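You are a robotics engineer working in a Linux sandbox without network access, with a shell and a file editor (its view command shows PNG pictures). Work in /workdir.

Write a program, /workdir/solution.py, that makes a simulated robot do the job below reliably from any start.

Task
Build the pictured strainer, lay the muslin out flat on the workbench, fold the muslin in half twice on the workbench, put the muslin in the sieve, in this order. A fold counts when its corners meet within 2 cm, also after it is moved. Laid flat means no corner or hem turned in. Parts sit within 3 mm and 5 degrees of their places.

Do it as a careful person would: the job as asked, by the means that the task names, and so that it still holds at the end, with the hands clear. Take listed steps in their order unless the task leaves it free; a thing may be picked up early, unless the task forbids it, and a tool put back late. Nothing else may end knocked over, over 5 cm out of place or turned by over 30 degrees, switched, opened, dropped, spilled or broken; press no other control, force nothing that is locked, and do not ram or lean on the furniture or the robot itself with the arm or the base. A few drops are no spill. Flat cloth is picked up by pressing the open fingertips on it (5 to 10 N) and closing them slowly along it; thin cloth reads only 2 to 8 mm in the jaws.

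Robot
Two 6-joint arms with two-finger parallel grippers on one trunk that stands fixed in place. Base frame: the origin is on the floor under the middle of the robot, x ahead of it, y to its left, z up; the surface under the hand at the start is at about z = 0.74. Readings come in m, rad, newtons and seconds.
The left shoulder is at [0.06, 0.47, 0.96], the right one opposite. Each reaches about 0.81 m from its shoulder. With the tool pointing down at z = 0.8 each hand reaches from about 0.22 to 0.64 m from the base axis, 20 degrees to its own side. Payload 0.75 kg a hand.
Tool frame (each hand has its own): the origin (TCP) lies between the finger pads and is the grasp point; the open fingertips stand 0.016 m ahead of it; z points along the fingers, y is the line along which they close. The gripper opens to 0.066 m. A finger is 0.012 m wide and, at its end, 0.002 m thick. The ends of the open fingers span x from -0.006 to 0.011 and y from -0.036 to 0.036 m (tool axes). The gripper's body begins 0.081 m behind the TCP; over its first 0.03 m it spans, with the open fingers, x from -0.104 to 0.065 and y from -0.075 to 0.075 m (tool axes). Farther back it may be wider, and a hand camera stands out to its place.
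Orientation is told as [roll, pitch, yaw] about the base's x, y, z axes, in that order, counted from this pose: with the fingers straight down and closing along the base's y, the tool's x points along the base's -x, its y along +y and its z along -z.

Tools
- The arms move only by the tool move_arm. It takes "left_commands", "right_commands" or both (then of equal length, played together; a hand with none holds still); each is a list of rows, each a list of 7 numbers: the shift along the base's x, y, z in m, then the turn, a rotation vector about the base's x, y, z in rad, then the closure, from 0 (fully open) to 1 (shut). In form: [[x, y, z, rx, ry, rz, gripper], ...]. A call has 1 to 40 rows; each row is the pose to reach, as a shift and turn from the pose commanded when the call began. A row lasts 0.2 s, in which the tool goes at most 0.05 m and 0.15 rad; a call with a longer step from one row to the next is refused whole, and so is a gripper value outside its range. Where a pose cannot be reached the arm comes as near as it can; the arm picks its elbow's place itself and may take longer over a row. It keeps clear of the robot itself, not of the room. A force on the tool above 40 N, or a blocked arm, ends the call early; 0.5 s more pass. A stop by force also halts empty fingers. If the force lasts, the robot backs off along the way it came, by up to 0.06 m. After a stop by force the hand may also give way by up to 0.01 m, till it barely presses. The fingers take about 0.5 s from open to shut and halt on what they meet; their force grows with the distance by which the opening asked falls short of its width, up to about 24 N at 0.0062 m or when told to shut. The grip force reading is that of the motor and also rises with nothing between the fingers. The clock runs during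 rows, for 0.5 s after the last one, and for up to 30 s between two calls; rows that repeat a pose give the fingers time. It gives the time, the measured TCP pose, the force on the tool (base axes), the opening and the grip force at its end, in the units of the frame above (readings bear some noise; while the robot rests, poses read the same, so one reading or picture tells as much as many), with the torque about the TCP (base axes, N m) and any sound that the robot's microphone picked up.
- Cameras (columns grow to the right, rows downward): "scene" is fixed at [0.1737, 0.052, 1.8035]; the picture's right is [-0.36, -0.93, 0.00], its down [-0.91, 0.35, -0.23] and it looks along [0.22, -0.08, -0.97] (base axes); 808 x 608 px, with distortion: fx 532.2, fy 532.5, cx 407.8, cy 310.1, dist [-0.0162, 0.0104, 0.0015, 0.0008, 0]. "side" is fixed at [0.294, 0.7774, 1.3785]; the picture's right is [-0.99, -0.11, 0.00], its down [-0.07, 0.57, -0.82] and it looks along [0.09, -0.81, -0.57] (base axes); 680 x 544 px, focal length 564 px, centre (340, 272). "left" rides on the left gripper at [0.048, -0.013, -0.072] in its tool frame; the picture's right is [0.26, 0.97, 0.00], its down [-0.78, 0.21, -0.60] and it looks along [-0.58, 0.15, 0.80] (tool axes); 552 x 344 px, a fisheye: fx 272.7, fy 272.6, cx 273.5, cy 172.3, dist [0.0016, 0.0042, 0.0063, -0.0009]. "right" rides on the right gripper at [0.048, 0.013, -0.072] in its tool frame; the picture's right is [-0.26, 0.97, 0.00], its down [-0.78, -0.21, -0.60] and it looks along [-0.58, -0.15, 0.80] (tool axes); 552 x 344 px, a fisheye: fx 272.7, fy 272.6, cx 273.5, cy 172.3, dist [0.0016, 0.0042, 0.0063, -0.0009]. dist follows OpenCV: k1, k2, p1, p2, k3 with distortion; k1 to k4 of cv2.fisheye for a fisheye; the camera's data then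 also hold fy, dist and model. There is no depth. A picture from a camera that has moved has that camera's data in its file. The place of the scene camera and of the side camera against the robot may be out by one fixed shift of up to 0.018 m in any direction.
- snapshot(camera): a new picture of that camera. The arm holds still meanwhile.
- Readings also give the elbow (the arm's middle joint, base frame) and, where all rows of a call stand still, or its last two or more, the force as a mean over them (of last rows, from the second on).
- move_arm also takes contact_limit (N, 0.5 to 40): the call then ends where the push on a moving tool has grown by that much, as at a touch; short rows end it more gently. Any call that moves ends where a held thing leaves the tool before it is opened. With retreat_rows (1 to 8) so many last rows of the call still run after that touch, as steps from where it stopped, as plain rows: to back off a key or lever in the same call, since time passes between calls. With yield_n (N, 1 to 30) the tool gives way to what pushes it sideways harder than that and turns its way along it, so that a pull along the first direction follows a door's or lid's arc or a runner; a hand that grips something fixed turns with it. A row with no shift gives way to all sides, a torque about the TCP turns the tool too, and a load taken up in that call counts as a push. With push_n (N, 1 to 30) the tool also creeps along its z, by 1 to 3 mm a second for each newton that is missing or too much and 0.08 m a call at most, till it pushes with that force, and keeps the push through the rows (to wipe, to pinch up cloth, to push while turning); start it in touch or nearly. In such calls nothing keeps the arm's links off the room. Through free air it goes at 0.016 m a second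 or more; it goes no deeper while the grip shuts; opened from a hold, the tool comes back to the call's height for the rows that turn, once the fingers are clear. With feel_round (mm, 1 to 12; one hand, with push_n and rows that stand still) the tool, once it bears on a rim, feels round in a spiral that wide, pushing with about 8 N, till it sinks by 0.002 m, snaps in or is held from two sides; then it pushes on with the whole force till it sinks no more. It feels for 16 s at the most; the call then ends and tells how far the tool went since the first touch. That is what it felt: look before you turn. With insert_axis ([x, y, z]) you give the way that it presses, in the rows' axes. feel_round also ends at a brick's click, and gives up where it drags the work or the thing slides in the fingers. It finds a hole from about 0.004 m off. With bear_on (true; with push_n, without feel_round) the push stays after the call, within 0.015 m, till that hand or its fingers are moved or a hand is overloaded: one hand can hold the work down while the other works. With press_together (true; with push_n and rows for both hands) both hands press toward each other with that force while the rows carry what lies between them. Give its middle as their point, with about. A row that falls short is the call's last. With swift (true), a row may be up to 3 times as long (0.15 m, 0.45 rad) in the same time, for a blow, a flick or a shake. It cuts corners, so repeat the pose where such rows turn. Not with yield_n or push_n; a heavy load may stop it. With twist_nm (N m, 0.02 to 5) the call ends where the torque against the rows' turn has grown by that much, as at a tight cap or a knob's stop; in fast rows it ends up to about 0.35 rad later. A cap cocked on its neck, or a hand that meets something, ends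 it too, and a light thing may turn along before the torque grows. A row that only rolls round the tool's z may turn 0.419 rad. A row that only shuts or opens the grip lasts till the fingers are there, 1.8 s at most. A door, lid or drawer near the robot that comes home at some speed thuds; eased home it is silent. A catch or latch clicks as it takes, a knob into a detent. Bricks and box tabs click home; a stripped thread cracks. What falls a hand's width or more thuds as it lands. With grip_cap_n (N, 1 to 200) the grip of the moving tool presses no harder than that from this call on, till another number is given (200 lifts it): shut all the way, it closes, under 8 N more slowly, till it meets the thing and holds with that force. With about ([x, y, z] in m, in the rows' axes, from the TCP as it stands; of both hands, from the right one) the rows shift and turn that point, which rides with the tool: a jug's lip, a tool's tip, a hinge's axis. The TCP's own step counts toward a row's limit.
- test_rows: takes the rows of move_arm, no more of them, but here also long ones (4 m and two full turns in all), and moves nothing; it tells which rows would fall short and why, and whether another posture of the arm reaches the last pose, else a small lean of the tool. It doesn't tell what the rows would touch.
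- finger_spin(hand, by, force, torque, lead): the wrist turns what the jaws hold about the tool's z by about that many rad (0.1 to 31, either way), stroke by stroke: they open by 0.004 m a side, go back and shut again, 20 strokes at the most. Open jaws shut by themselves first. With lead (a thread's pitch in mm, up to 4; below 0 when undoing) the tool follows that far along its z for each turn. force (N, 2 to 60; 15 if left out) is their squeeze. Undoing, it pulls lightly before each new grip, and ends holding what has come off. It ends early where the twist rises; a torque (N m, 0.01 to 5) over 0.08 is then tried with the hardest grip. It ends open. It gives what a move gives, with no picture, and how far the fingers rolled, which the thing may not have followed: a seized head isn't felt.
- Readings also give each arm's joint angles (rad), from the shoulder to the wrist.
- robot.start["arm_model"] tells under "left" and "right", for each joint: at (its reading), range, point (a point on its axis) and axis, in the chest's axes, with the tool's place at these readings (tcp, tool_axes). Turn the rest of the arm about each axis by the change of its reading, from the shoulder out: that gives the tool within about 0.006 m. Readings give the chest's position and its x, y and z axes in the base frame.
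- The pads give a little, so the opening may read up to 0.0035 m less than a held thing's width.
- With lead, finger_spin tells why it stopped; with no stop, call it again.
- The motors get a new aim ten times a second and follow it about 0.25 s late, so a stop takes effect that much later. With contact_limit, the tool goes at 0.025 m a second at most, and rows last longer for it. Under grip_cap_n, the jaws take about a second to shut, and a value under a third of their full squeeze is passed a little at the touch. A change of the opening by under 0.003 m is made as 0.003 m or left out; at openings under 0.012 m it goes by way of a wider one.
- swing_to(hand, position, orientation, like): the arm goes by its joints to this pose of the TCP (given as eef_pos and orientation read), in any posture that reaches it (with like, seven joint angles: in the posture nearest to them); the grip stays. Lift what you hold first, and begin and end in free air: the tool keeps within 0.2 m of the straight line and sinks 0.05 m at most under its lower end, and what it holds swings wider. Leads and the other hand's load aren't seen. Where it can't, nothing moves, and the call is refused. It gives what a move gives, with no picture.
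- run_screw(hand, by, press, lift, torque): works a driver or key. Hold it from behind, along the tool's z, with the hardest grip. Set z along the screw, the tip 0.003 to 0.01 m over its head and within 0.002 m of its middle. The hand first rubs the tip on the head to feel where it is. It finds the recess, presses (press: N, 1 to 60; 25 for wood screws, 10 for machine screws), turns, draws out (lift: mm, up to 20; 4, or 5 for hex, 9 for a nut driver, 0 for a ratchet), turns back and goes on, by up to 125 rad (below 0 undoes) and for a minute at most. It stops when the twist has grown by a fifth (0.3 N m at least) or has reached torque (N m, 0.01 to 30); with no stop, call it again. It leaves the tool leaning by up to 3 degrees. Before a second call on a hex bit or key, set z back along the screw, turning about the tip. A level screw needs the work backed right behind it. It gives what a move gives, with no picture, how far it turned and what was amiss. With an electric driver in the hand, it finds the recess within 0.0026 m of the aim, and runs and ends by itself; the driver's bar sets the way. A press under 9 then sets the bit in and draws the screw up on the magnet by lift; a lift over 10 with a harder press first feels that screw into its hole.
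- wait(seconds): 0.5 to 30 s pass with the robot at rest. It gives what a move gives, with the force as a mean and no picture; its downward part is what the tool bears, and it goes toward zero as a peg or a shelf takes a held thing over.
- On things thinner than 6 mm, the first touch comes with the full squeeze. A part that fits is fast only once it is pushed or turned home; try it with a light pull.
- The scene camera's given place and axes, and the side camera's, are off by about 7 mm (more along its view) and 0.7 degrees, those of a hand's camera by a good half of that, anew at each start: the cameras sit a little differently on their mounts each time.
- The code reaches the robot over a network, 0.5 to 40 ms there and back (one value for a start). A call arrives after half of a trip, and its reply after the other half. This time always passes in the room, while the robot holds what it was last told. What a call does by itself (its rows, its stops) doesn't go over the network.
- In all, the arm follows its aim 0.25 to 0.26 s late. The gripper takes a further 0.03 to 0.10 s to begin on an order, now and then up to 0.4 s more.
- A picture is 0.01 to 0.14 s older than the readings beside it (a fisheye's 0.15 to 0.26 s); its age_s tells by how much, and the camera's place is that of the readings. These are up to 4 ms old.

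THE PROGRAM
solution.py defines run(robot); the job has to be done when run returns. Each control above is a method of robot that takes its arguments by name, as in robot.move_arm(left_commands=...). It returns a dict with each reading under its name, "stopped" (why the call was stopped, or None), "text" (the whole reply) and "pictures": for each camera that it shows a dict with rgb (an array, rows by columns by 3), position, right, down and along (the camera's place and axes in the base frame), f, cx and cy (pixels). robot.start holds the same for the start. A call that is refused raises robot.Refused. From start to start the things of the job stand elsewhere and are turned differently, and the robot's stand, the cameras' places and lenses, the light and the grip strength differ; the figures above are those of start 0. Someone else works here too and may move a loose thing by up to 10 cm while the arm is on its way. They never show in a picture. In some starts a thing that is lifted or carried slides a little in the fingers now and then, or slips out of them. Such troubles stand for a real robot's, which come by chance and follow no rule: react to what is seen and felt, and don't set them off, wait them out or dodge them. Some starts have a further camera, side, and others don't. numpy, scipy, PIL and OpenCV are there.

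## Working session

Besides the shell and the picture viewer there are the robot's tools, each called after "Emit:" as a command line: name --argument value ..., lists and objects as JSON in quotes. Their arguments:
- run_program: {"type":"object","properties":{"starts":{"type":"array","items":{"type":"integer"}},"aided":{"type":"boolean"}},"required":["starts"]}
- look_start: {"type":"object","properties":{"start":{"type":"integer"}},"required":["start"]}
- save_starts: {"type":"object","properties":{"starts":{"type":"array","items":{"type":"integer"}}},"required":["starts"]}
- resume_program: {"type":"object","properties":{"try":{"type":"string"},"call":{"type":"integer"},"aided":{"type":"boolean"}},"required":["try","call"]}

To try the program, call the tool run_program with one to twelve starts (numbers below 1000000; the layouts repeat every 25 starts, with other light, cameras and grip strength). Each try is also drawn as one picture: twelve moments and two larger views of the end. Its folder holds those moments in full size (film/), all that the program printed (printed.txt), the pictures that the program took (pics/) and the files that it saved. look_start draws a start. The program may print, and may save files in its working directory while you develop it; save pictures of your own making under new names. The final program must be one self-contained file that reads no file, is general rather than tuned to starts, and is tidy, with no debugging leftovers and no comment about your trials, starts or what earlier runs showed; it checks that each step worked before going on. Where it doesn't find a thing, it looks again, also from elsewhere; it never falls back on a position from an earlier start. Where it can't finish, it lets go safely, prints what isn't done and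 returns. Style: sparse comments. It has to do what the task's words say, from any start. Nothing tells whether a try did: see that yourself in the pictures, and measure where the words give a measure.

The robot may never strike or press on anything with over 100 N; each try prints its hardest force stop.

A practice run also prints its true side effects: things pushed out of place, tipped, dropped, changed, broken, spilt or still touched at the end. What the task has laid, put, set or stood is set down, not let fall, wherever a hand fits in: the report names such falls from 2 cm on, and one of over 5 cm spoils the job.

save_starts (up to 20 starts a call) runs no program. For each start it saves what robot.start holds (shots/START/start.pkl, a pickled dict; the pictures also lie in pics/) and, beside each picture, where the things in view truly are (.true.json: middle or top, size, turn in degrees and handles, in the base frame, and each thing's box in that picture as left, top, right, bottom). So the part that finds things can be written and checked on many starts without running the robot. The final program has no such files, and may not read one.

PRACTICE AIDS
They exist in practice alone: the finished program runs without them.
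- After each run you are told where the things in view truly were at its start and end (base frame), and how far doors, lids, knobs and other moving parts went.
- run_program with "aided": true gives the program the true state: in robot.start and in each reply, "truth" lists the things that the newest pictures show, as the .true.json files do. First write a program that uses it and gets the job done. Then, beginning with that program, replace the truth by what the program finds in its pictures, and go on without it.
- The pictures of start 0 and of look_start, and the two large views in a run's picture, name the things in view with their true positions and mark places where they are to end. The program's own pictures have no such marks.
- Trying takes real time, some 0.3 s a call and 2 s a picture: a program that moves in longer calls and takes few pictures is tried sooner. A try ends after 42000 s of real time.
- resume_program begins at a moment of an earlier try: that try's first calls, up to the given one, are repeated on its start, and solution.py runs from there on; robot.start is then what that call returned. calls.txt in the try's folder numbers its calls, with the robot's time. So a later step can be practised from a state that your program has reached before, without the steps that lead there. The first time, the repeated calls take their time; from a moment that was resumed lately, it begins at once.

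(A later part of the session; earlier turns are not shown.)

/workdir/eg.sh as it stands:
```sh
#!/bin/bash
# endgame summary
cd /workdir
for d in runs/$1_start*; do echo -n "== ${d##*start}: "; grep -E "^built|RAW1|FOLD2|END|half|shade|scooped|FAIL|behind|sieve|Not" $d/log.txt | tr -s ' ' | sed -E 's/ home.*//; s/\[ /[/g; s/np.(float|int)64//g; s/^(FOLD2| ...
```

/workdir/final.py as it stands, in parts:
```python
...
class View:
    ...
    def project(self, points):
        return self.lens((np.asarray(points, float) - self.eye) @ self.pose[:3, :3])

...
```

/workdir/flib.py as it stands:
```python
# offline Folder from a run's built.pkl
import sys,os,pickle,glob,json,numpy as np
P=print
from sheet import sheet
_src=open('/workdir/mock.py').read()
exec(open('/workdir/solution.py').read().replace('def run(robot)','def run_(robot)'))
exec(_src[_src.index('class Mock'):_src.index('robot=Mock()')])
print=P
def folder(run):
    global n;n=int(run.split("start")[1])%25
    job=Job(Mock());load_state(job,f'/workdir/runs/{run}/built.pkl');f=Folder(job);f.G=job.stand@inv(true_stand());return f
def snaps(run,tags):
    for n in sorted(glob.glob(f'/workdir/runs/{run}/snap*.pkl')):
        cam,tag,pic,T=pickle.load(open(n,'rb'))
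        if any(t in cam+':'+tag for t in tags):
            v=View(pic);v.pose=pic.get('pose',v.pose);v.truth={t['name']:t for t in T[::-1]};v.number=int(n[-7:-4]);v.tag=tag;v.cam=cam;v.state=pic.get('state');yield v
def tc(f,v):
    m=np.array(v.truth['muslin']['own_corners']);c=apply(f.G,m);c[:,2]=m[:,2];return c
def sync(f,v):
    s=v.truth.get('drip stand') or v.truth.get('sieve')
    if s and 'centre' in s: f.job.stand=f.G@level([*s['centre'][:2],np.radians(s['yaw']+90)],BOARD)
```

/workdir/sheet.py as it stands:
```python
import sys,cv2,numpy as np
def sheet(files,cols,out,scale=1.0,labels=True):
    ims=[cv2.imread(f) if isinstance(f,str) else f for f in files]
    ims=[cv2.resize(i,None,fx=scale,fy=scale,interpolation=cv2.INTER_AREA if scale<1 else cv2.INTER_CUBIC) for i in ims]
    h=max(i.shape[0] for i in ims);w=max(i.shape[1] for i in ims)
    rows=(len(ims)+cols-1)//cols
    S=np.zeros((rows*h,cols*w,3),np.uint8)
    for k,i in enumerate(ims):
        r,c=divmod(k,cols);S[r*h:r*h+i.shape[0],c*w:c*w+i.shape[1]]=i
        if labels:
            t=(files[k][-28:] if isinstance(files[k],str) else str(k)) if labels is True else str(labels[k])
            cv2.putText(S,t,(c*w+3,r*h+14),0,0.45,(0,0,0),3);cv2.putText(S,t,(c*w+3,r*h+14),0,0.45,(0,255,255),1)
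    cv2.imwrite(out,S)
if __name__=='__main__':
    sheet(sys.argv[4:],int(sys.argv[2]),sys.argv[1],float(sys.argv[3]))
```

```bash
cd /workdir; ./eg.sh 075; grep -A40 "^sieve" runs/075_start26/build.txt | cut -c1-190 | tr -s ' ' | tail -12
```

```text
== 26: built 374; half [0 4] lead [19 -1] w 18 off [48 62 6 70] # 242; half [0 3] lead [-8 -5] w -5 off [43 66 4 70] # 243;RAW1 601 L [-6 4] R [-5 1] z [1 3 14 1] # 250; left behind 0.02 0.0; shade 180 1928 # 260; shade 64 786 # 261; shade 137 529 # 262; shade 142 507 # 263;FOLD2 [-16 3] [-7 1] [-10 -34] z [2 3 11 16] gap 38 40 # 264; scooped 2.5 [-83 34 -73] [-68 32 -80] [-79 30 -78] [-64 30 -50] # 269; left behind 0.01 0.67;END [-18 -6] [-18 -24] [-19 -66] z [103 98 97 85] gap 69 71 # 275; in sieve ((0.86), (261));FAIL Failure('the muslin does not lie folded in the sieve') [('run', 2702), ('work', 2512)];Not done: putting it in the sieve (the muslin does not lie folded in the sieve).;
== 28: built 230; half [26 0] lead [-1 -2] w -8 off [12 2 12 2] # 100; half [26 0] lead [-3 4] w -16 off [12 4 13 1] # 101; half [11 0] lead [15 6] w 11 off [11 -9 13 1] # 102;RAW1 386 L [1 1] R [-2 6] z [1 4 19 1] # 109; left behind 0.02 0.98; shade 1390 2118 # 119; shade 561 669 # 120; shade 503 636 # 121; shade 538 703 # 122;FOLD2 [-8 0] [59 -58] [-6 -114] z [1 6 3 6] gap 114 114 # 123; scooped 1.8 [-15 -3 -31] [-12 -8 -35] [-60 -17 30] [17 -45 62] # 129; left behind 0.01 0.87;END [-2 -2] [26 -205] [-19 -177] z [144 151 108 73] gap 207 210 # 135; in sieve ((1.22), (286));FAIL Failure('the muslin does not lie folded in the sieve') [('run', 2702), ('work', 2512)];Not done: putting it in the sieve (the muslin does not lie folded in the sieve).;
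== 31: built 261; half [2 14] lead [-23 18] w -35 off [0 -2 6 -15] # 110; half [0 9] lead [-16 21] w -25 off [0 -1 6 -12] # 111; half [0 1] lead [-12 11] w -4 off [0 0 3 -9] # 112; half [1 0] lead [-2 9] w 8 off [1 1 3 -8] # 113;RAW1 423 L [-16 -37] R [4 1] z [1 9 25 1] # 120; left behind 0.0 1.0; shade 841 1410 # 130; shade 115 117 # 131;FOLD2 [-10 -18] [21 -2] [15 -27] z [1 7 20 32] gap 35 44 # 132; scooped 2.1 [-4 2 -35] [10 -1 -20] [-29 -6 -34] [-14 -1 -15] # 138; left behind 0.02 0.97;END [-8 -17] [78 -10] [28 -30] z [146 150 167 157] gap 86 87 # 144; in sieve ((1.16), (0));
== 33: built 249; half [0 0] lead [12 1] w -7 off [3 0 6 -3] # 105;RAW1 377 L [-6 -2] R [13 10] z [1 6 22 2] # 112; left behind 0.06 0.28; shade 638 770 # 122; shade 0 0 # 123;FOLD2 [-10 -3] [15 -5] [-9 -2] z [1 6 3 12] gap 25 26 # 124; scooped 2.8 [-4 0 -22] [5 -2 -24] [-20 -1 -20] [4 -5 -28] # 130; left behind 0.0 0.99;END [-5 -1] [18 -4] [-5 -2] z [144 151 146 157] gap 23 26 # 136; in sieve ((1.03), (0));
== 34: built 228; half [0 1] lead [19 30] w -12 off [0 0 4 2] # 107;RAW1 467 L [-7 -39] R [16 -12] z [1 13 3 4] # 114; left behind 0.14 0.01; left behind 0.15 0.0; left behind 0.13 0.05; shade 716 1221 # 134; shade 81 708 # 135; shade 125 680 # 136; shade 69 772 # 137;FOLD2 [-17 -32] [-3 -111] [44 -80] z [1 11 10 3] gap 111 111 # 138; scooped 0.0 [-8 17 5] [5 -10 21] [-24 -80 49] [-64 -42 36] # 143; scooped 0.0 [-15 17 8] [1 -9 22] [-28 -79 45] [-68 -41 37] # 149; scooped 0.0 [-17 22 -1] [1 -4 13] [-23 -75 37] [-66 -39 30] # 155;FAIL Slip() [('work', 2506), ('pick_up', 2440)];FAIL Failure('time') [('run', 2702), ('work', 2500), ('flatten', 2227), ('dev_state', 2620)];Not done: laying the muslin out flat, folding it in half twice, putting it in the sieve (time).;
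== 36: built 217; half [28 2] lead [5 28] w -17 off [12 -2 5 -3] # 116; half [26 0] lead [-9 4] w -5 off [11 -3 6 -3] # 117; half [29 0] lead [-7 -2] w 4 off [11 -3 4 -3] # 118; half [31 0] lead [5 1] w 9 off [11 -2 5 -3] # 119; half [31 0] lead [4 0] w 7 off [10 -2 5 -3] # 120;RAW1 418 L [4 0] R [7 5] z [1 11 2 1] # 127; left behind 0.0 1.0; shade 299 36 # 137; shade 0 41 # 138;FOLD2 [1 1] [9 1] [-9 -17] z [1 5 7 5] gap 25 26 # 139; scooped 3.5 [-14 3 -11] [3 3 -27] [-3 3 -35] [10 -2 -14] # 144; left behind 0.01 0.99;END [-13 13] [-2 17] [-16 -5] z [144 156 155 163] gap 26 27 # 150; in sieve ((1.07), (0));
== 38: built 231; half [4 0] lead [26 12] w 3 off [6 3 6 -4] # 99;RAW1 330 L [-10 -5] R [3 12] z [1 18 2 1] # 106; left behind 0.01 0.87; shade 934 1343 # 116; shade 641 1428 # 117; shade 591 1420 # 118; shade 493 1142 # 119;FOLD2 [-7 2] [24 33] [34 -102] z [1 10 9 8] gap 135 135 # 120; scooped 0.0 [-12 -15 10] [-2 -23 1] [-18 11 -22] [-79 -93 41] # 125; scooped 0.0 [-15 -8 13] [-5 -15 4] [-19 16 -20] [-83 -83 45] # 131; scooped 0.0 [-15 -9 18] [-3 -17 7] [-18 13 -17] [-81 -86 47] # 137;FAIL Slip() [('work', 2506), ('pick_up', 2440)];FAIL Failure('time') [('run', 2702), ('work', 2500), ('flatten', 2227), ('dev_state', 2620)];Not done: laying the muslin out flat, folding it in half twice, putting it in the sieve (time).;
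== 39: built 222; half [5 6] lead [-8 13] w -29 off [6 6 9 -7] # 105; half [4 1] lead [-15 -5] w -16 off [5 4 9 -7] # 106;RAW1 353 L [-4 -11] R [15 3] z [1 10 4 1] # 113; left behind 0.0 1.0; shade 1672 1059 # 123; shade 838 1354 # 124; shade 109 0 # 125;FOLD2 [-7 -4] [15 17] [-7 1] z [1 5 10 13] gap 30 31 # 126; scooped 2.8 [-3 -3 -7] [3 -3 -5] [-22 -8 -23] [4 -5 -8] # 131; left behind 0.03 0.92;END [-4 -1] [14 15] [-3 -8] z [144 146 155 154] gap 29 29 # 137; in sieve ((1.08), (0));
== 40: built 237; half [0 0] lead [22 16] w -7 off [-2 3 -1 -2] # 109;RAW1 379 L [-3 0] R [4 28] z [2 22 13 1] # 116; left behind 0.04 0.36; shade 0 0 # 126; shade 0 0 # 127;FOLD2 [-16 14] [-19 7] [-2 9] z [1 6 4 10] gap 21 22 # 128; scooped 1.8 [-21 19 -22] [-5 5 -41] [-1 6 -40] [-19 4 -41] # 133; left behind 0.74 0.03; scooped 1.8 [-24 23 -17] [-12 6 -38] [-11 5 -38] [-25 3 -34] # 140; left behind 0.65 0.02; scooped 2.1 [-22 19 -16] [0 5 -35] [-2 6 -39] [-15 2 -32] # 147; left behind 0.73 0.09;FAIL Slip() [('work', 2506), ('pick_up', 2440)];FAIL Failure('time') [('run', 2702), ('work', 2500), ('flatten', 2227), ('dev_state', 2620)];Not done: laying the muslin out flat, folding it in half twice, putting it in the sieve (time).;
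== 41: built 209; half [32 0] lead [9 -6] w 6 off [9 -3 7 -4] # 99; half [22 0] lead [-21 -23] w -3 off [10 0 -1 0] # 100; half [29 0] lead [3 -3] w -3 off [8 -2 6 -3] # 101; half [30 0] lead [8 1] w -5 off [7 -1 6 -3] # 102; half [26 0] lead [-3 0] w -12 off [8 -2 7 -4] # 103;RAW1 363 L [-14 -7] R [-1 2] z [2 7 16 1] # 110; left behind 0.0 0.62; shade 945 700 # 120; shade 0 0 # 121;FOLD2 [-14 -5] [-9 7] [-15 -11] z [1 4 7 6] gap 20 20 # 122; scooped 2.4 [-21 4 -31] [-8 -1 -31] [-14 -2 -41] [-4 -3 -25] # 127; left behind 0.04 0.46;END [-8 -3] [-1 5] [-9 -14] z [144 148 151 150] gap 21 21 # 133; in sieve ((1.06), (0));
== 44: built 221; half [6 20] lead [6 11] w -4 off [13 6 4 2] # 112; half [6 18] lead [10 5] w 1 off [13 6 5 3] # 113; half [1 11] lead [6 -3] w 0 off [9 5 5 2] # 114;RAW1 484 L [-1 -9] R [7 2] z [1 2 2 1] # 121; left behind 0.01 0.99; shade 1345 1663 # 131; shade 509 1343 # 132; shade 485 1275 # 133; shade 274 1276 # 134;FOLD2 [-26 -11] [2 -17] [-18 -131] z [1 4 11 3] gap 132 132 # 135;FAIL Slip() [('work', 2506), ('pick_up', 2427), ('folded', 2321)];FAIL Failure('time') [('run', 2702), ('work', 2500), ('flatten', 2227), ('dev_state', 2620)];Not done: laying the muslin out flat, folding it in half twice, putting it in the sieve (time).;
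== 46: built 224; half [33 1] lead [-15 -6] w 24 off [11 -20 4 3] # 113; half [30 1] lead [3 2] w 31 off [0 -26 4 2] # 114; half [25 1] lead [-9 0] w -5 off [3 3 3 2] # 115; half [37 1] lead [-12 3] w 24 off [23 -18 4 2] # 116; half [16 0] lead [-3 0] w 3 off [2 2 4 2] # 117;RAW1 442 L [2 -5] R [3 -4] z [1 11 6 5] # 124; left behind 0.08 0.1; shade 621 92 # 134; shade 0 2 # 135;FOLD2 [0 -3] [3 1] [-2 -16] z [1 7 8 6] gap 17 18 # 136; scooped 2.4 [-1 0 -23] [-4 1 -24] [-8 -1 -30] [3 0 -20] # 141; left behind 0.0 1.0;END [4 1] [8 2] [-2 -13] z [144 149 149 147] gap 17 18 # 147; in sieve ((1.05), (0));
 watch 136 [149, 42, 83, 20, 0, 0, 184, 0] off [-1.8108 13.467 2.2703] [0.0225 0.3845 0.4547] ('TRUE', array([ 26.2, 22.4, 124. ]), 30, -2.0, [0.796, 0.948])
 watch 139 [144, 18, 114, 22, 0, 0, 117, 0] off [-6.8422 9.6289 20.0214] [ 0.5153 -1.046 -2.9156] ('TRUE', array([ 23.3, 14.2, 135. ]), 30, -5.0, [0.806, 0.961])
 watch 142 [159, 28, 73, 24, 0, 0, 164, 0] off [-9.5364 14.4276 6.4861] [2.3873 1.2263 0.9435] ('TRUE', array([ 21.7, 15.4, 124. ]), 29, -5.0, [0.796, 0.948])
 watch 145 [170, 35, 127, 25, 0, 0, 111, 0] off [-6.3273 -4.4797 12.8985] [ 0.836 0.6316 -2.5296] ('TRUE', array([ 23., 12., 123.]), 32, -8.0, [0.793, 0.949])
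 watch 148 [176, 25, 108, 18, 0, 0, 111, 5] off [-10.9567 -11.631 15.0998] [ 2.1325 1.2536 -1.9921] ('TRUE', array([ 20., 11., 122.]), 32, -8.0, [0.793, 0.948])
 watch 151 [147, 30, 120, 18, 0, 0, 130, 4] off [-9.5845 -9.911 14.5489] [ 1.7553 0.8368 -2.4908] ('TRUE', array([ 21., 13., 123.]), 32, -8.0, [0.792, 0.951])
 watch 154 [147, 25, 132, 18, 0, 0, 130, 0] off [ 2.1395 -1.9545 32.5487] [1.2757 0.6061 3.2338] ('TRUE', array([ 27., 23., 136.]), 32, -5.0, [0.805, 0.962])
 watch 157 [146, 29, 135, 28, 0, 0, 146, 0] off [-1.5704 -2.9197 21.8172] [-0.6831 1.6695 -0.0977] ('TRUE', array([ 23., 22., 130.]), 32, -9.0, [0.798, 0.959])
 watch 160 [152, 29, 132, 27, 0, 0, 119, 0] off [ 0.4152 -4.7815 32.5495] [0.233 0.1301 0.2458] ('TRUE', array([ 24., 22., 144.]), 34, -8.0, [0.812, 0.973])
 watch 163 [157, 18, 136, 25, 0, 0, 124, 0] off [ 0.4058 -3.9976 33.9754] [0.5158 0.0444 0.7903] ('TRUE', array([ 24., 23., 146.]), 33, -8.0, [0.814, 0.974])
 watch 166 [153, 27, 146, 29, 0, 0, 123, 0] off [-0.3989 -1.7622 34.0455] [ 0.3211 -0.6324 -0.6414] ('TRUE', array([ 22., 24., 148.]), 33, -9.0, [0.814, 0.977])
 watch 169 [146, 19, 147, 19, 0, 0, 158, 0] off [-1.993 0.1354 35.4591] [1.5631 0.8156 0.189 ] ('TRUE', array([ 22., 24., 148.]), 33, -8.0, [0.815, 0.976])
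```

```bash
cd /workdir && cat vv.py; python3 vv.py 6 right:land,raw2,fold2 075
```

```text
from flib import *
ims=[];lab=[]
for n in sys.argv[3:]:
  for r in sorted(glob.glob(f'/workdir/runs/{n}_start*')):
    for v in snaps(os.path.basename(r),sys.argv[2].split(',')):
        if v.cam in('left','right'): im=v.rgb[::-1,::-1,::-1][90:,60:-60].copy()
        else:
            u=v.project(np.array(v.truth['muslin']['centre']));k=1.3 if v.cam=='side' else 1;x,y=int(u[0]-85*k),int(u[1]-50*k);im=cv2.resize(v.rgb[y:y+int(100*k),x:x+int(170*k),::-1],(432,254),interpolation=cv2.INTER_CUBIC)
        g=cv2.GaussianBlur(im.astype(float),(0,0),.8 if v.cam[0]!='s' else 1.6);im=np.uint8(np.clip(g+1.2*(g-cv2.GaussianBlur(g,(0,0),10)),0,255))
        ims.append(im);lab.append(f'{n} {r[-2:]} {v.number} {v.tag}')
c=int(sys.argv[1]);sheet(ims,c,'/workdir/v/a.png',min(1.1,3.7/c),lab)
```

```bash
cd /workdir && cat > v2.py <<'E'
# v2.py RUNNO starts.. : fold-2 story
from flib import *
ims=[];lab=[]
for s in sys.argv[2:]:
    r=f'{sys.argv[1]}_start{s}';V=list(snaps(r,['right:pinched','right:land','scene:packet','scene:folded','scene:fold2']))
    k=[i for i,v in enumerate(V) if v.tag=='packet'][0];fo=[v for v in V[:k] if v.tag=='folded'][-1]
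    for v in [fo,V[k-4],V[k-1],V[k],[v for v in V if v.tag=='fold2'][0]]:
        if v.cam in('left','right'): im=v.rgb[::-1,::-1,::-1][90:,60:-60].copy()
        else:
            u=v.project(np.array(v.truth['muslin']['centre']));x,y=int(u[0]-100),int(u[1]-60);im=cv2.resize(v.rgb[y:y+120,x:x+204,::-1],(432,254),interpolation=cv2.INTER_CUBIC)
        g=cv2.GaussianBlur(im.astype(float),(0,0),.8 if v.cam[0]!='s' else 1.6);im=np.uint8(np.clip(g+1.2*(g-cv2.GaussianBlur(g,(0,0),10)),0,255))
        ims.append(im);lab.append(f'{s} {v.number} {v.tag}')
sheet(ims,5,'/workdir/v/a.png',.72,lab)
E
python3 v2.py 075 28 38 44 39 33 40
```

```text
(no output)
```

View /workdir/v/a.png

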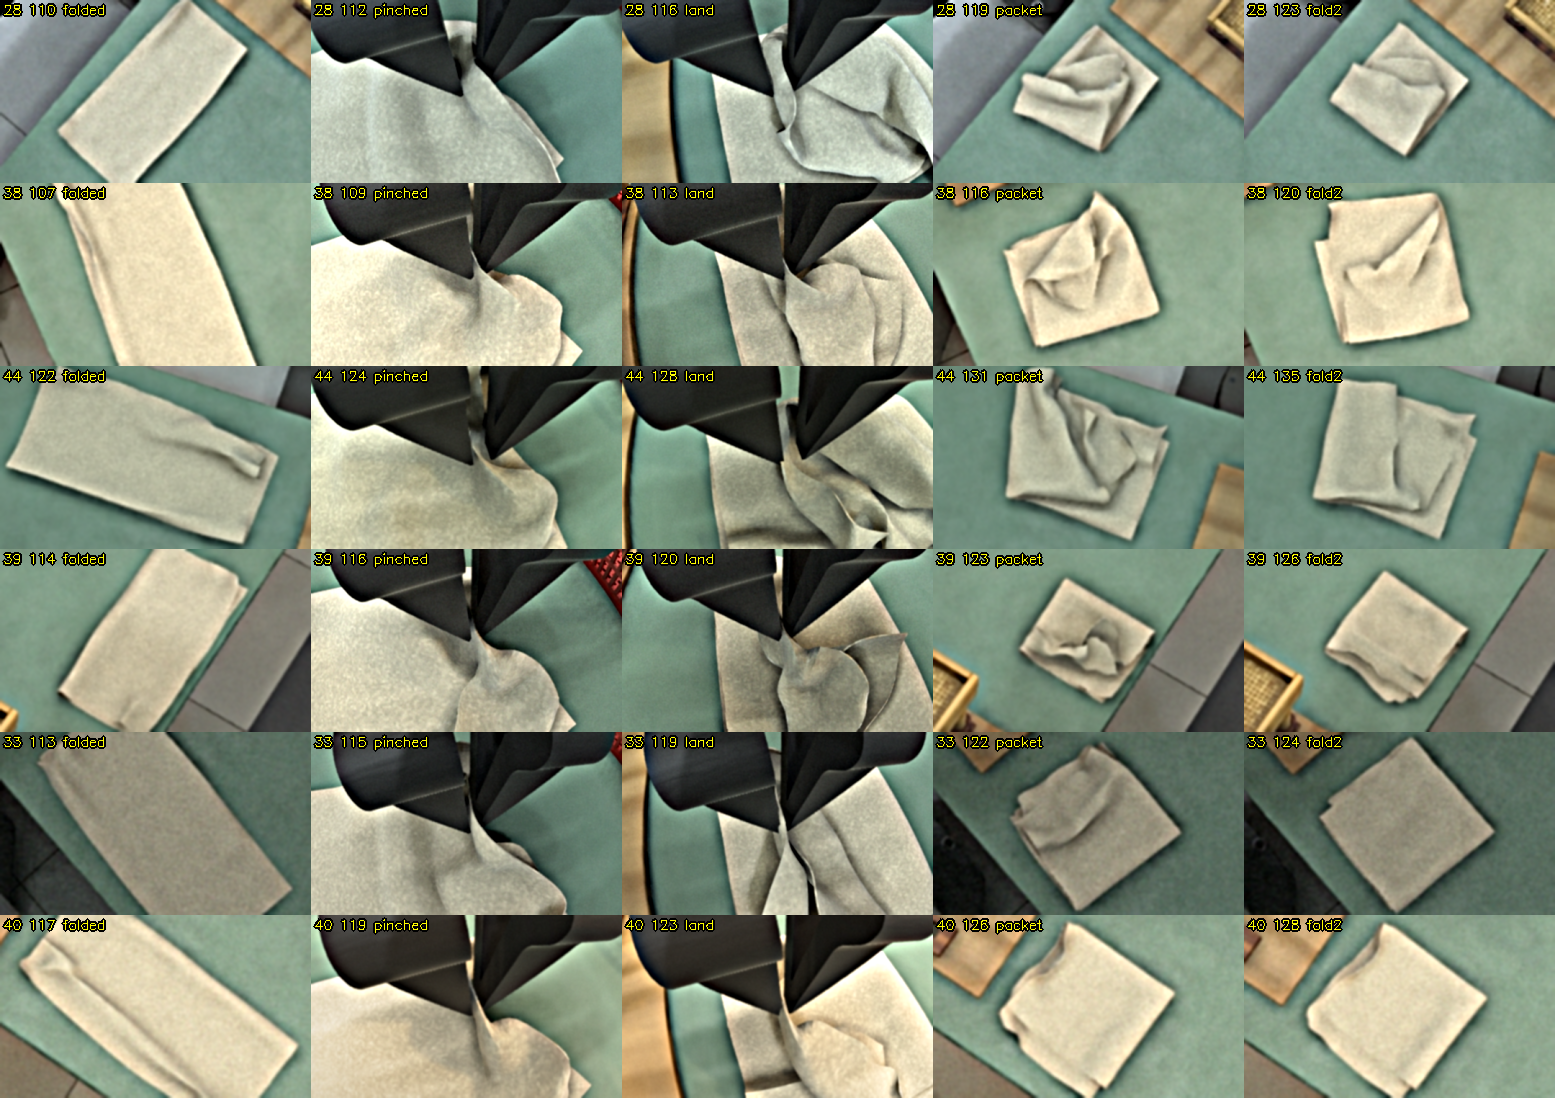

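```bash
cd /workdir; cat src/reach.py
```

```text
# The hand as boxes in the tool's frame: fingers, knuckles, rail, both camera mounts and wrist.
HAND_BOXES = np.array([[[-0.011, -0.024, -0.025], [0.011, 0.024, -0.005]], [[-0.022, -0.05, -0.081], [0.022, 0.05, -0.03]],
                       [[-0.037, -0.075, -0.115], [0.037, 0.075, -0.081]], [[0.0, -0.028, -0.1], [0.066, 0.028, -0.06]],
                       [[-0.108, -0.03, -0.14], [0.0, 0.03, -0.078]], [[-0.04, -0.045, -0.24], [0.04, 0.045, -0.115]]])
HAND_PLAY = np.array([0, 0, 0, 0, 0.013, 0.003])
HAND_CORNERS = np.array([[box[i, 0], box[j, 1], box[k, 2]] for box in HAND_BOXES for i in (0, 1) for j in (0, 1) for k in (0, 1)])


def tilted(yaw, tilt):
    """Orientations with the fingers turned by yaw about the vertical and then swung out by the level vector tilt."""
    yaw, tilt = np.atleast_1d(yaw), np.atleast_2d(tilt)
    return rot(at(tilt[:, ::-1] * [1, -1], 0.0)) @ rot(yaw[:, None] * UP) @ DOWN


def yaw_and_tilt(T):
    tilt = unit(T[:2, 2]) * np.arccos(np.clip(-T[2, 2], -1, 1))
    return heading(DOWN @ tilted(0.0, tilt)[0].T @ -T[:3, 0]), tilt


def tip_of(T):
    return apply(T, [0, 0, TIP])


def rocked(T, e, angle):
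    """T turned about its fingertips so that the finger on the side of e goes down."""
    R = rot(angle * np.cross(UP, e)) @ T[:3, :3]
    return frame(R, tip_of(T) - TIP * R[:, 2])


def span_at(height):
    """How far out from the shoulder the wrist gets at a height above it."""
    steep = HIGH[1] + KINK - 0.02
    drop = UPPER * np.cos(steep) - height
    hanging = UPPER * np.sin(steep) + np.sqrt(np.maximum(FORE ** 2 - drop ** 2, 0))
    return np.where(drop > 0.04, hanging, np.sqrt(np.maximum(0.596 ** 2 - height ** 2, 0)))


def gap_to(T, points):
    local = apply(inv(T), points[norm(points - T[:3, 3]) < 0.3])[:, None]
    beyond = np.maximum(HAND_BOXES[:, 0] - local, local - HAND_BOXES[:, 1])
    return (norm(np.maximum(beyond, 0)) + np.minimum(beyond.max(-1), 0) - HAND_PLAY).min(initial=1.0)


def clearance(T, points):
    """How far a hand stays from the bench, from the robot's own stand and from some points."""
    x, _, z = apply(T, HAND_CORNERS[8:]).T
    return min(gap_to(T, points), z.min() - BENCH + 0.004, np.maximum(x - 0.172, z - 0.89).min())


def forearms_gap(arms, poses):
    lines = [np.linspace(*arm.chain(arm.ik(T))[0][1:], 9) for arm, T in zip(arms, poses)]
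    return min(gap_to(poses[0], lines[1]) - 0.04, gap_to(poses[1], lines[0]) - 0.04, norm(lines[0][:, None] - lines[1]).min() - 0.08)


def hand_gaps(first, second):
    """For all pairs of two hands' poses, the widest gap that a plane between them leaves."""
    line = second[0, :3, 3] - first[0, :3, 3]
    if norm(line[:2]) > 0.4:
        return np.ones((len(first), len(second)))
    turn, rise = (a.ravel() for a in np.meshgrid(heading(line) + np.arange(-0.9, 1, 0.3), np.arange(-0.9, 1, 0.225)))
    normals = at((toward(turn) * np.cos(rise)).T, np.sin(rise))
    a, b = (np.float32((HAND_CORNERS @ T[:, :3, :3].transpose(0, 2, 1) + T[:, None, :3, 3]) @ normals.T) for T in (first, second))
    return (b.min(1)[None] - a.max(1)[:, None]).max(-1)


class Wish:
    """A place for the fingertips with the yaw and tilt that would suit best.

    With level the closing line stays level; work gives the poses that the hand will take there, which must be free too."""

    def __init__(self, tip, yaw, tilt, level=False, last=None, turns=(-1.2, 1.2), flip=False, work=lambda T: [T]):
        self.tip, self.yaw, self.tilt = tip, yaw, np.asarray(tilt, float)
        self.level, self.last, self.turns, self.flip, self.work = level, last, turns, flip, work


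class Hands:
    """Leads the fingertips along paths, turning and leaning the hands as reach and obstacles demand."""

    def __init__(self, rig, obstacles):
        self.rig, self.obstacles = rig, obstacles

    def options(self, arm, wish):
        """Poses for a wish with their costs and shortfalls, the cheapest first."""
        bearing, tilt = arm.bearing(wish.tip), wish.tilt
        yaw = np.clip(wish.yaw, bearing - 2.65, bearing + 2.65)
        step = 0.1 if wish.level else 0.2
        yaws = yaw + step * np.arange(round(wish.turns[0] / step), round(wish.turns[1] / step) + 1)
        yaws = np.r_[yaws, [bearing] * int(yaws[0] < bearing < yaws[-1]), *[yaws + a for a in (-np.pi, np.pi) if wish.flip]]
        yaws = yaws[np.abs(yaws - bearing) < 2.7]
        if wish.level:
            yaws, leans = (g.ravel() for g in np.meshgrid(yaws, np.arange(-0.95, 0.96, 0.05)))
            tilts = toward(yaws).T * leans[:, None]
        else:
            tilts = [lean * toward(bearing + np.arange(-1.2, 1.21, 0.2)).T for lean in np.arange(0.1, 1.7, 0.1)]
            tilts += [tilt + r * toward(np.arange(8) * np.pi / 4).T for r in (0.1, 0.25)]
            tilts = np.vstack([tilt, [0, 0], *tilts] + ([wish.last[1]] if wish.last else []))
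            yaws, tilts = np.repeat(yaws, len(tilts)), np.tile(tilts, (len(yaws), 1))
        R = tilted(yaws, tilts)
        pads = wish.tip - TIP * R[:, :, 2] + 0.005 * np.abs(R[:, 2, :1]) * UP
        wrist = pads - R @ (PAD + [0, 0, HAND]) - arm.shoulder
        short = np.maximum(norm(wrist[:, :2]) - np.minimum(span_at(wrist[:, 2] - 0.035 * wish.level), span_at(wrist[:, 2]) - 0.012 * wish.level), 0)
        pads -= short[:, None] * at(unit(wrist[:, :2]), 0.0)
        cost = np.abs(wrap(yaws - yaw, np.pi)) + 0.6 * (np.abs(yaws - yaw) > np.pi / 2) + norm(tilts - tilt) + 100 * short + arm.awkward(R, pads)
        if wish.last:
            cost += 0.5 * np.abs(yaws - wish.last[0]) + 0.7 * norm(tilts - wish.last[1])
        best = np.argsort(cost)[:400]
        poses = np.tile(np.eye(4), (len(best), 1, 1))
        poses[:, :3, :3], poses[:, :3, 3] = R[best], pads[best]
        return cost[best], poses, short[best]

    def stances(self, wishes, strict=False):
        """Poses for one or both hands that keep clear of things and of each other."""
        arms = self.rig.arms
        costs, poses, shorts = zip(*(self.options(arm, wishes[arm]) if arm in wishes else (np.zeros(1), arm.pose[None], np.zeros(1)) for arm in arms))
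        gaps = hand_gaps(*poses)
        total, rooms = costs[0][:, None] + costs[1] + 200 * np.maximum(0.014 - gaps, 0), {}
        while True:
            pair = np.unravel_index(np.argmin(total), total.shape)
            chosen = [poses[0][pair[0]], poses[1][pair[1]]]
            if not np.isfinite(total[pair]):
                raise Failure('a place is out of reach')
            fresh = [k for k, arm in enumerate(arms) if arm in wishes and (arm, pair[k]) not in rooms]
            for k in fresh:
                work = wishes[arms[k]].work(chosen[k])
                room = rooms[arms[k], pair[k]] = min(min(clearance(T, self.obstacles), float(arms[k].reaches(T))) for T in work)
                cost = 40 * max(0.012 - room, 0) + 300 * max(0.004 - room, 0) + 2 * (room <= 0) if arms[k].reaches(chosen[k]) else np.inf
                (total.T if k else total)[pair[k]] += cost
            if not fresh:
                if pair in rooms or len(rooms) > 900:
                    break
                rooms[pair] = forearms_gap(arms, chosen)
                total[pair] += 200 * max(0.012 - rooms[pair], 0)
        if strict and (gaps[pair] < 0.007 or any(shorts[k][pair[k]] > 0.003 or rooms.get((arm, pair[k]), 1) < 0.001 for k, arm in enumerate(arms))):
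            raise Failure('a place is out of reach')
        return {arm: T for arm, T in zip(arms, chosen) if arm in wishes}

    def route(self, routes):
        """Each route lists places for the fingertips and ends in a pose; gives poses in which the hands turn evenly on the way."""
        places = {arm: np.array([arm.tip, *way, tip_of(T)]) for arm, (way, T) in routes.items()}
        marks = np.r_[0, np.cumsum(np.max([norm(np.diff(p, axis=0)) for p in places.values()], 0) + 1e-6)]
        times = np.concatenate([[0]] + [np.linspace(a, b, int(np.ceil((b - a) / 0.04)) + 1)[1:] for a, b in zip(marks, marks[1:])])
        steps = [{arm: arm.pose for arm in routes}] + [{arm: T for arm, (_, T) in routes.items()}] * (len(times) - 1)

        def attitude(arm, T):
            yaw, tilt = yaw_and_tilt(T)
            return np.r_[arm.bearing(T[:3, 3]) + wrap(yaw - arm.bearing(T[:3, 3])), tilt]

        def swept(A, B):
            return [between(A, B, t) for t in (0, 0.35, 0.7)]

        def wish(arm, i, neighbour, careful):
            first, final, last = (attitude(arm, steps[k][arm]) for k in (0, -1, neighbour))
            now = first + np.clip(1.4 * times[i] / marks[-1] - 0.15, 0, 1) * (final - first)
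            now += 0.6 * careful * (last - now)
            return Wish(np.array([np.interp(times[i], marks, c) for c in places[arm].T]), now[0], now[1:], last=(last[0], last[1:]),
                        work=lambda T: swept(T, steps[neighbour][arm]) if careful else [T])

        inner = range(1, len(times) - 1)
        for i in inner:
            steps[i] = self.stances({arm: wish(arm, i, i - 1, False) for arm in routes})
        for side in (1, -1):
            for i in inner[::-side]:
                tight = {arm: min(clearance(T, self.obstacles) for T in swept(steps[i][arm], steps[i + side][arm])) < 0.002 for arm in routes}
                if any(tight.values()):
                    steps[i] = self.stances({arm: wish(arm, i, i + side, tight[arm]) for arm in routes})
        return {arm: [step[arm] for step in steps[1:]] for arm in routes}

    def travel(self, routes, step=0.04, **options):
        return self.rig.move(self.route(routes), step, **options)
```

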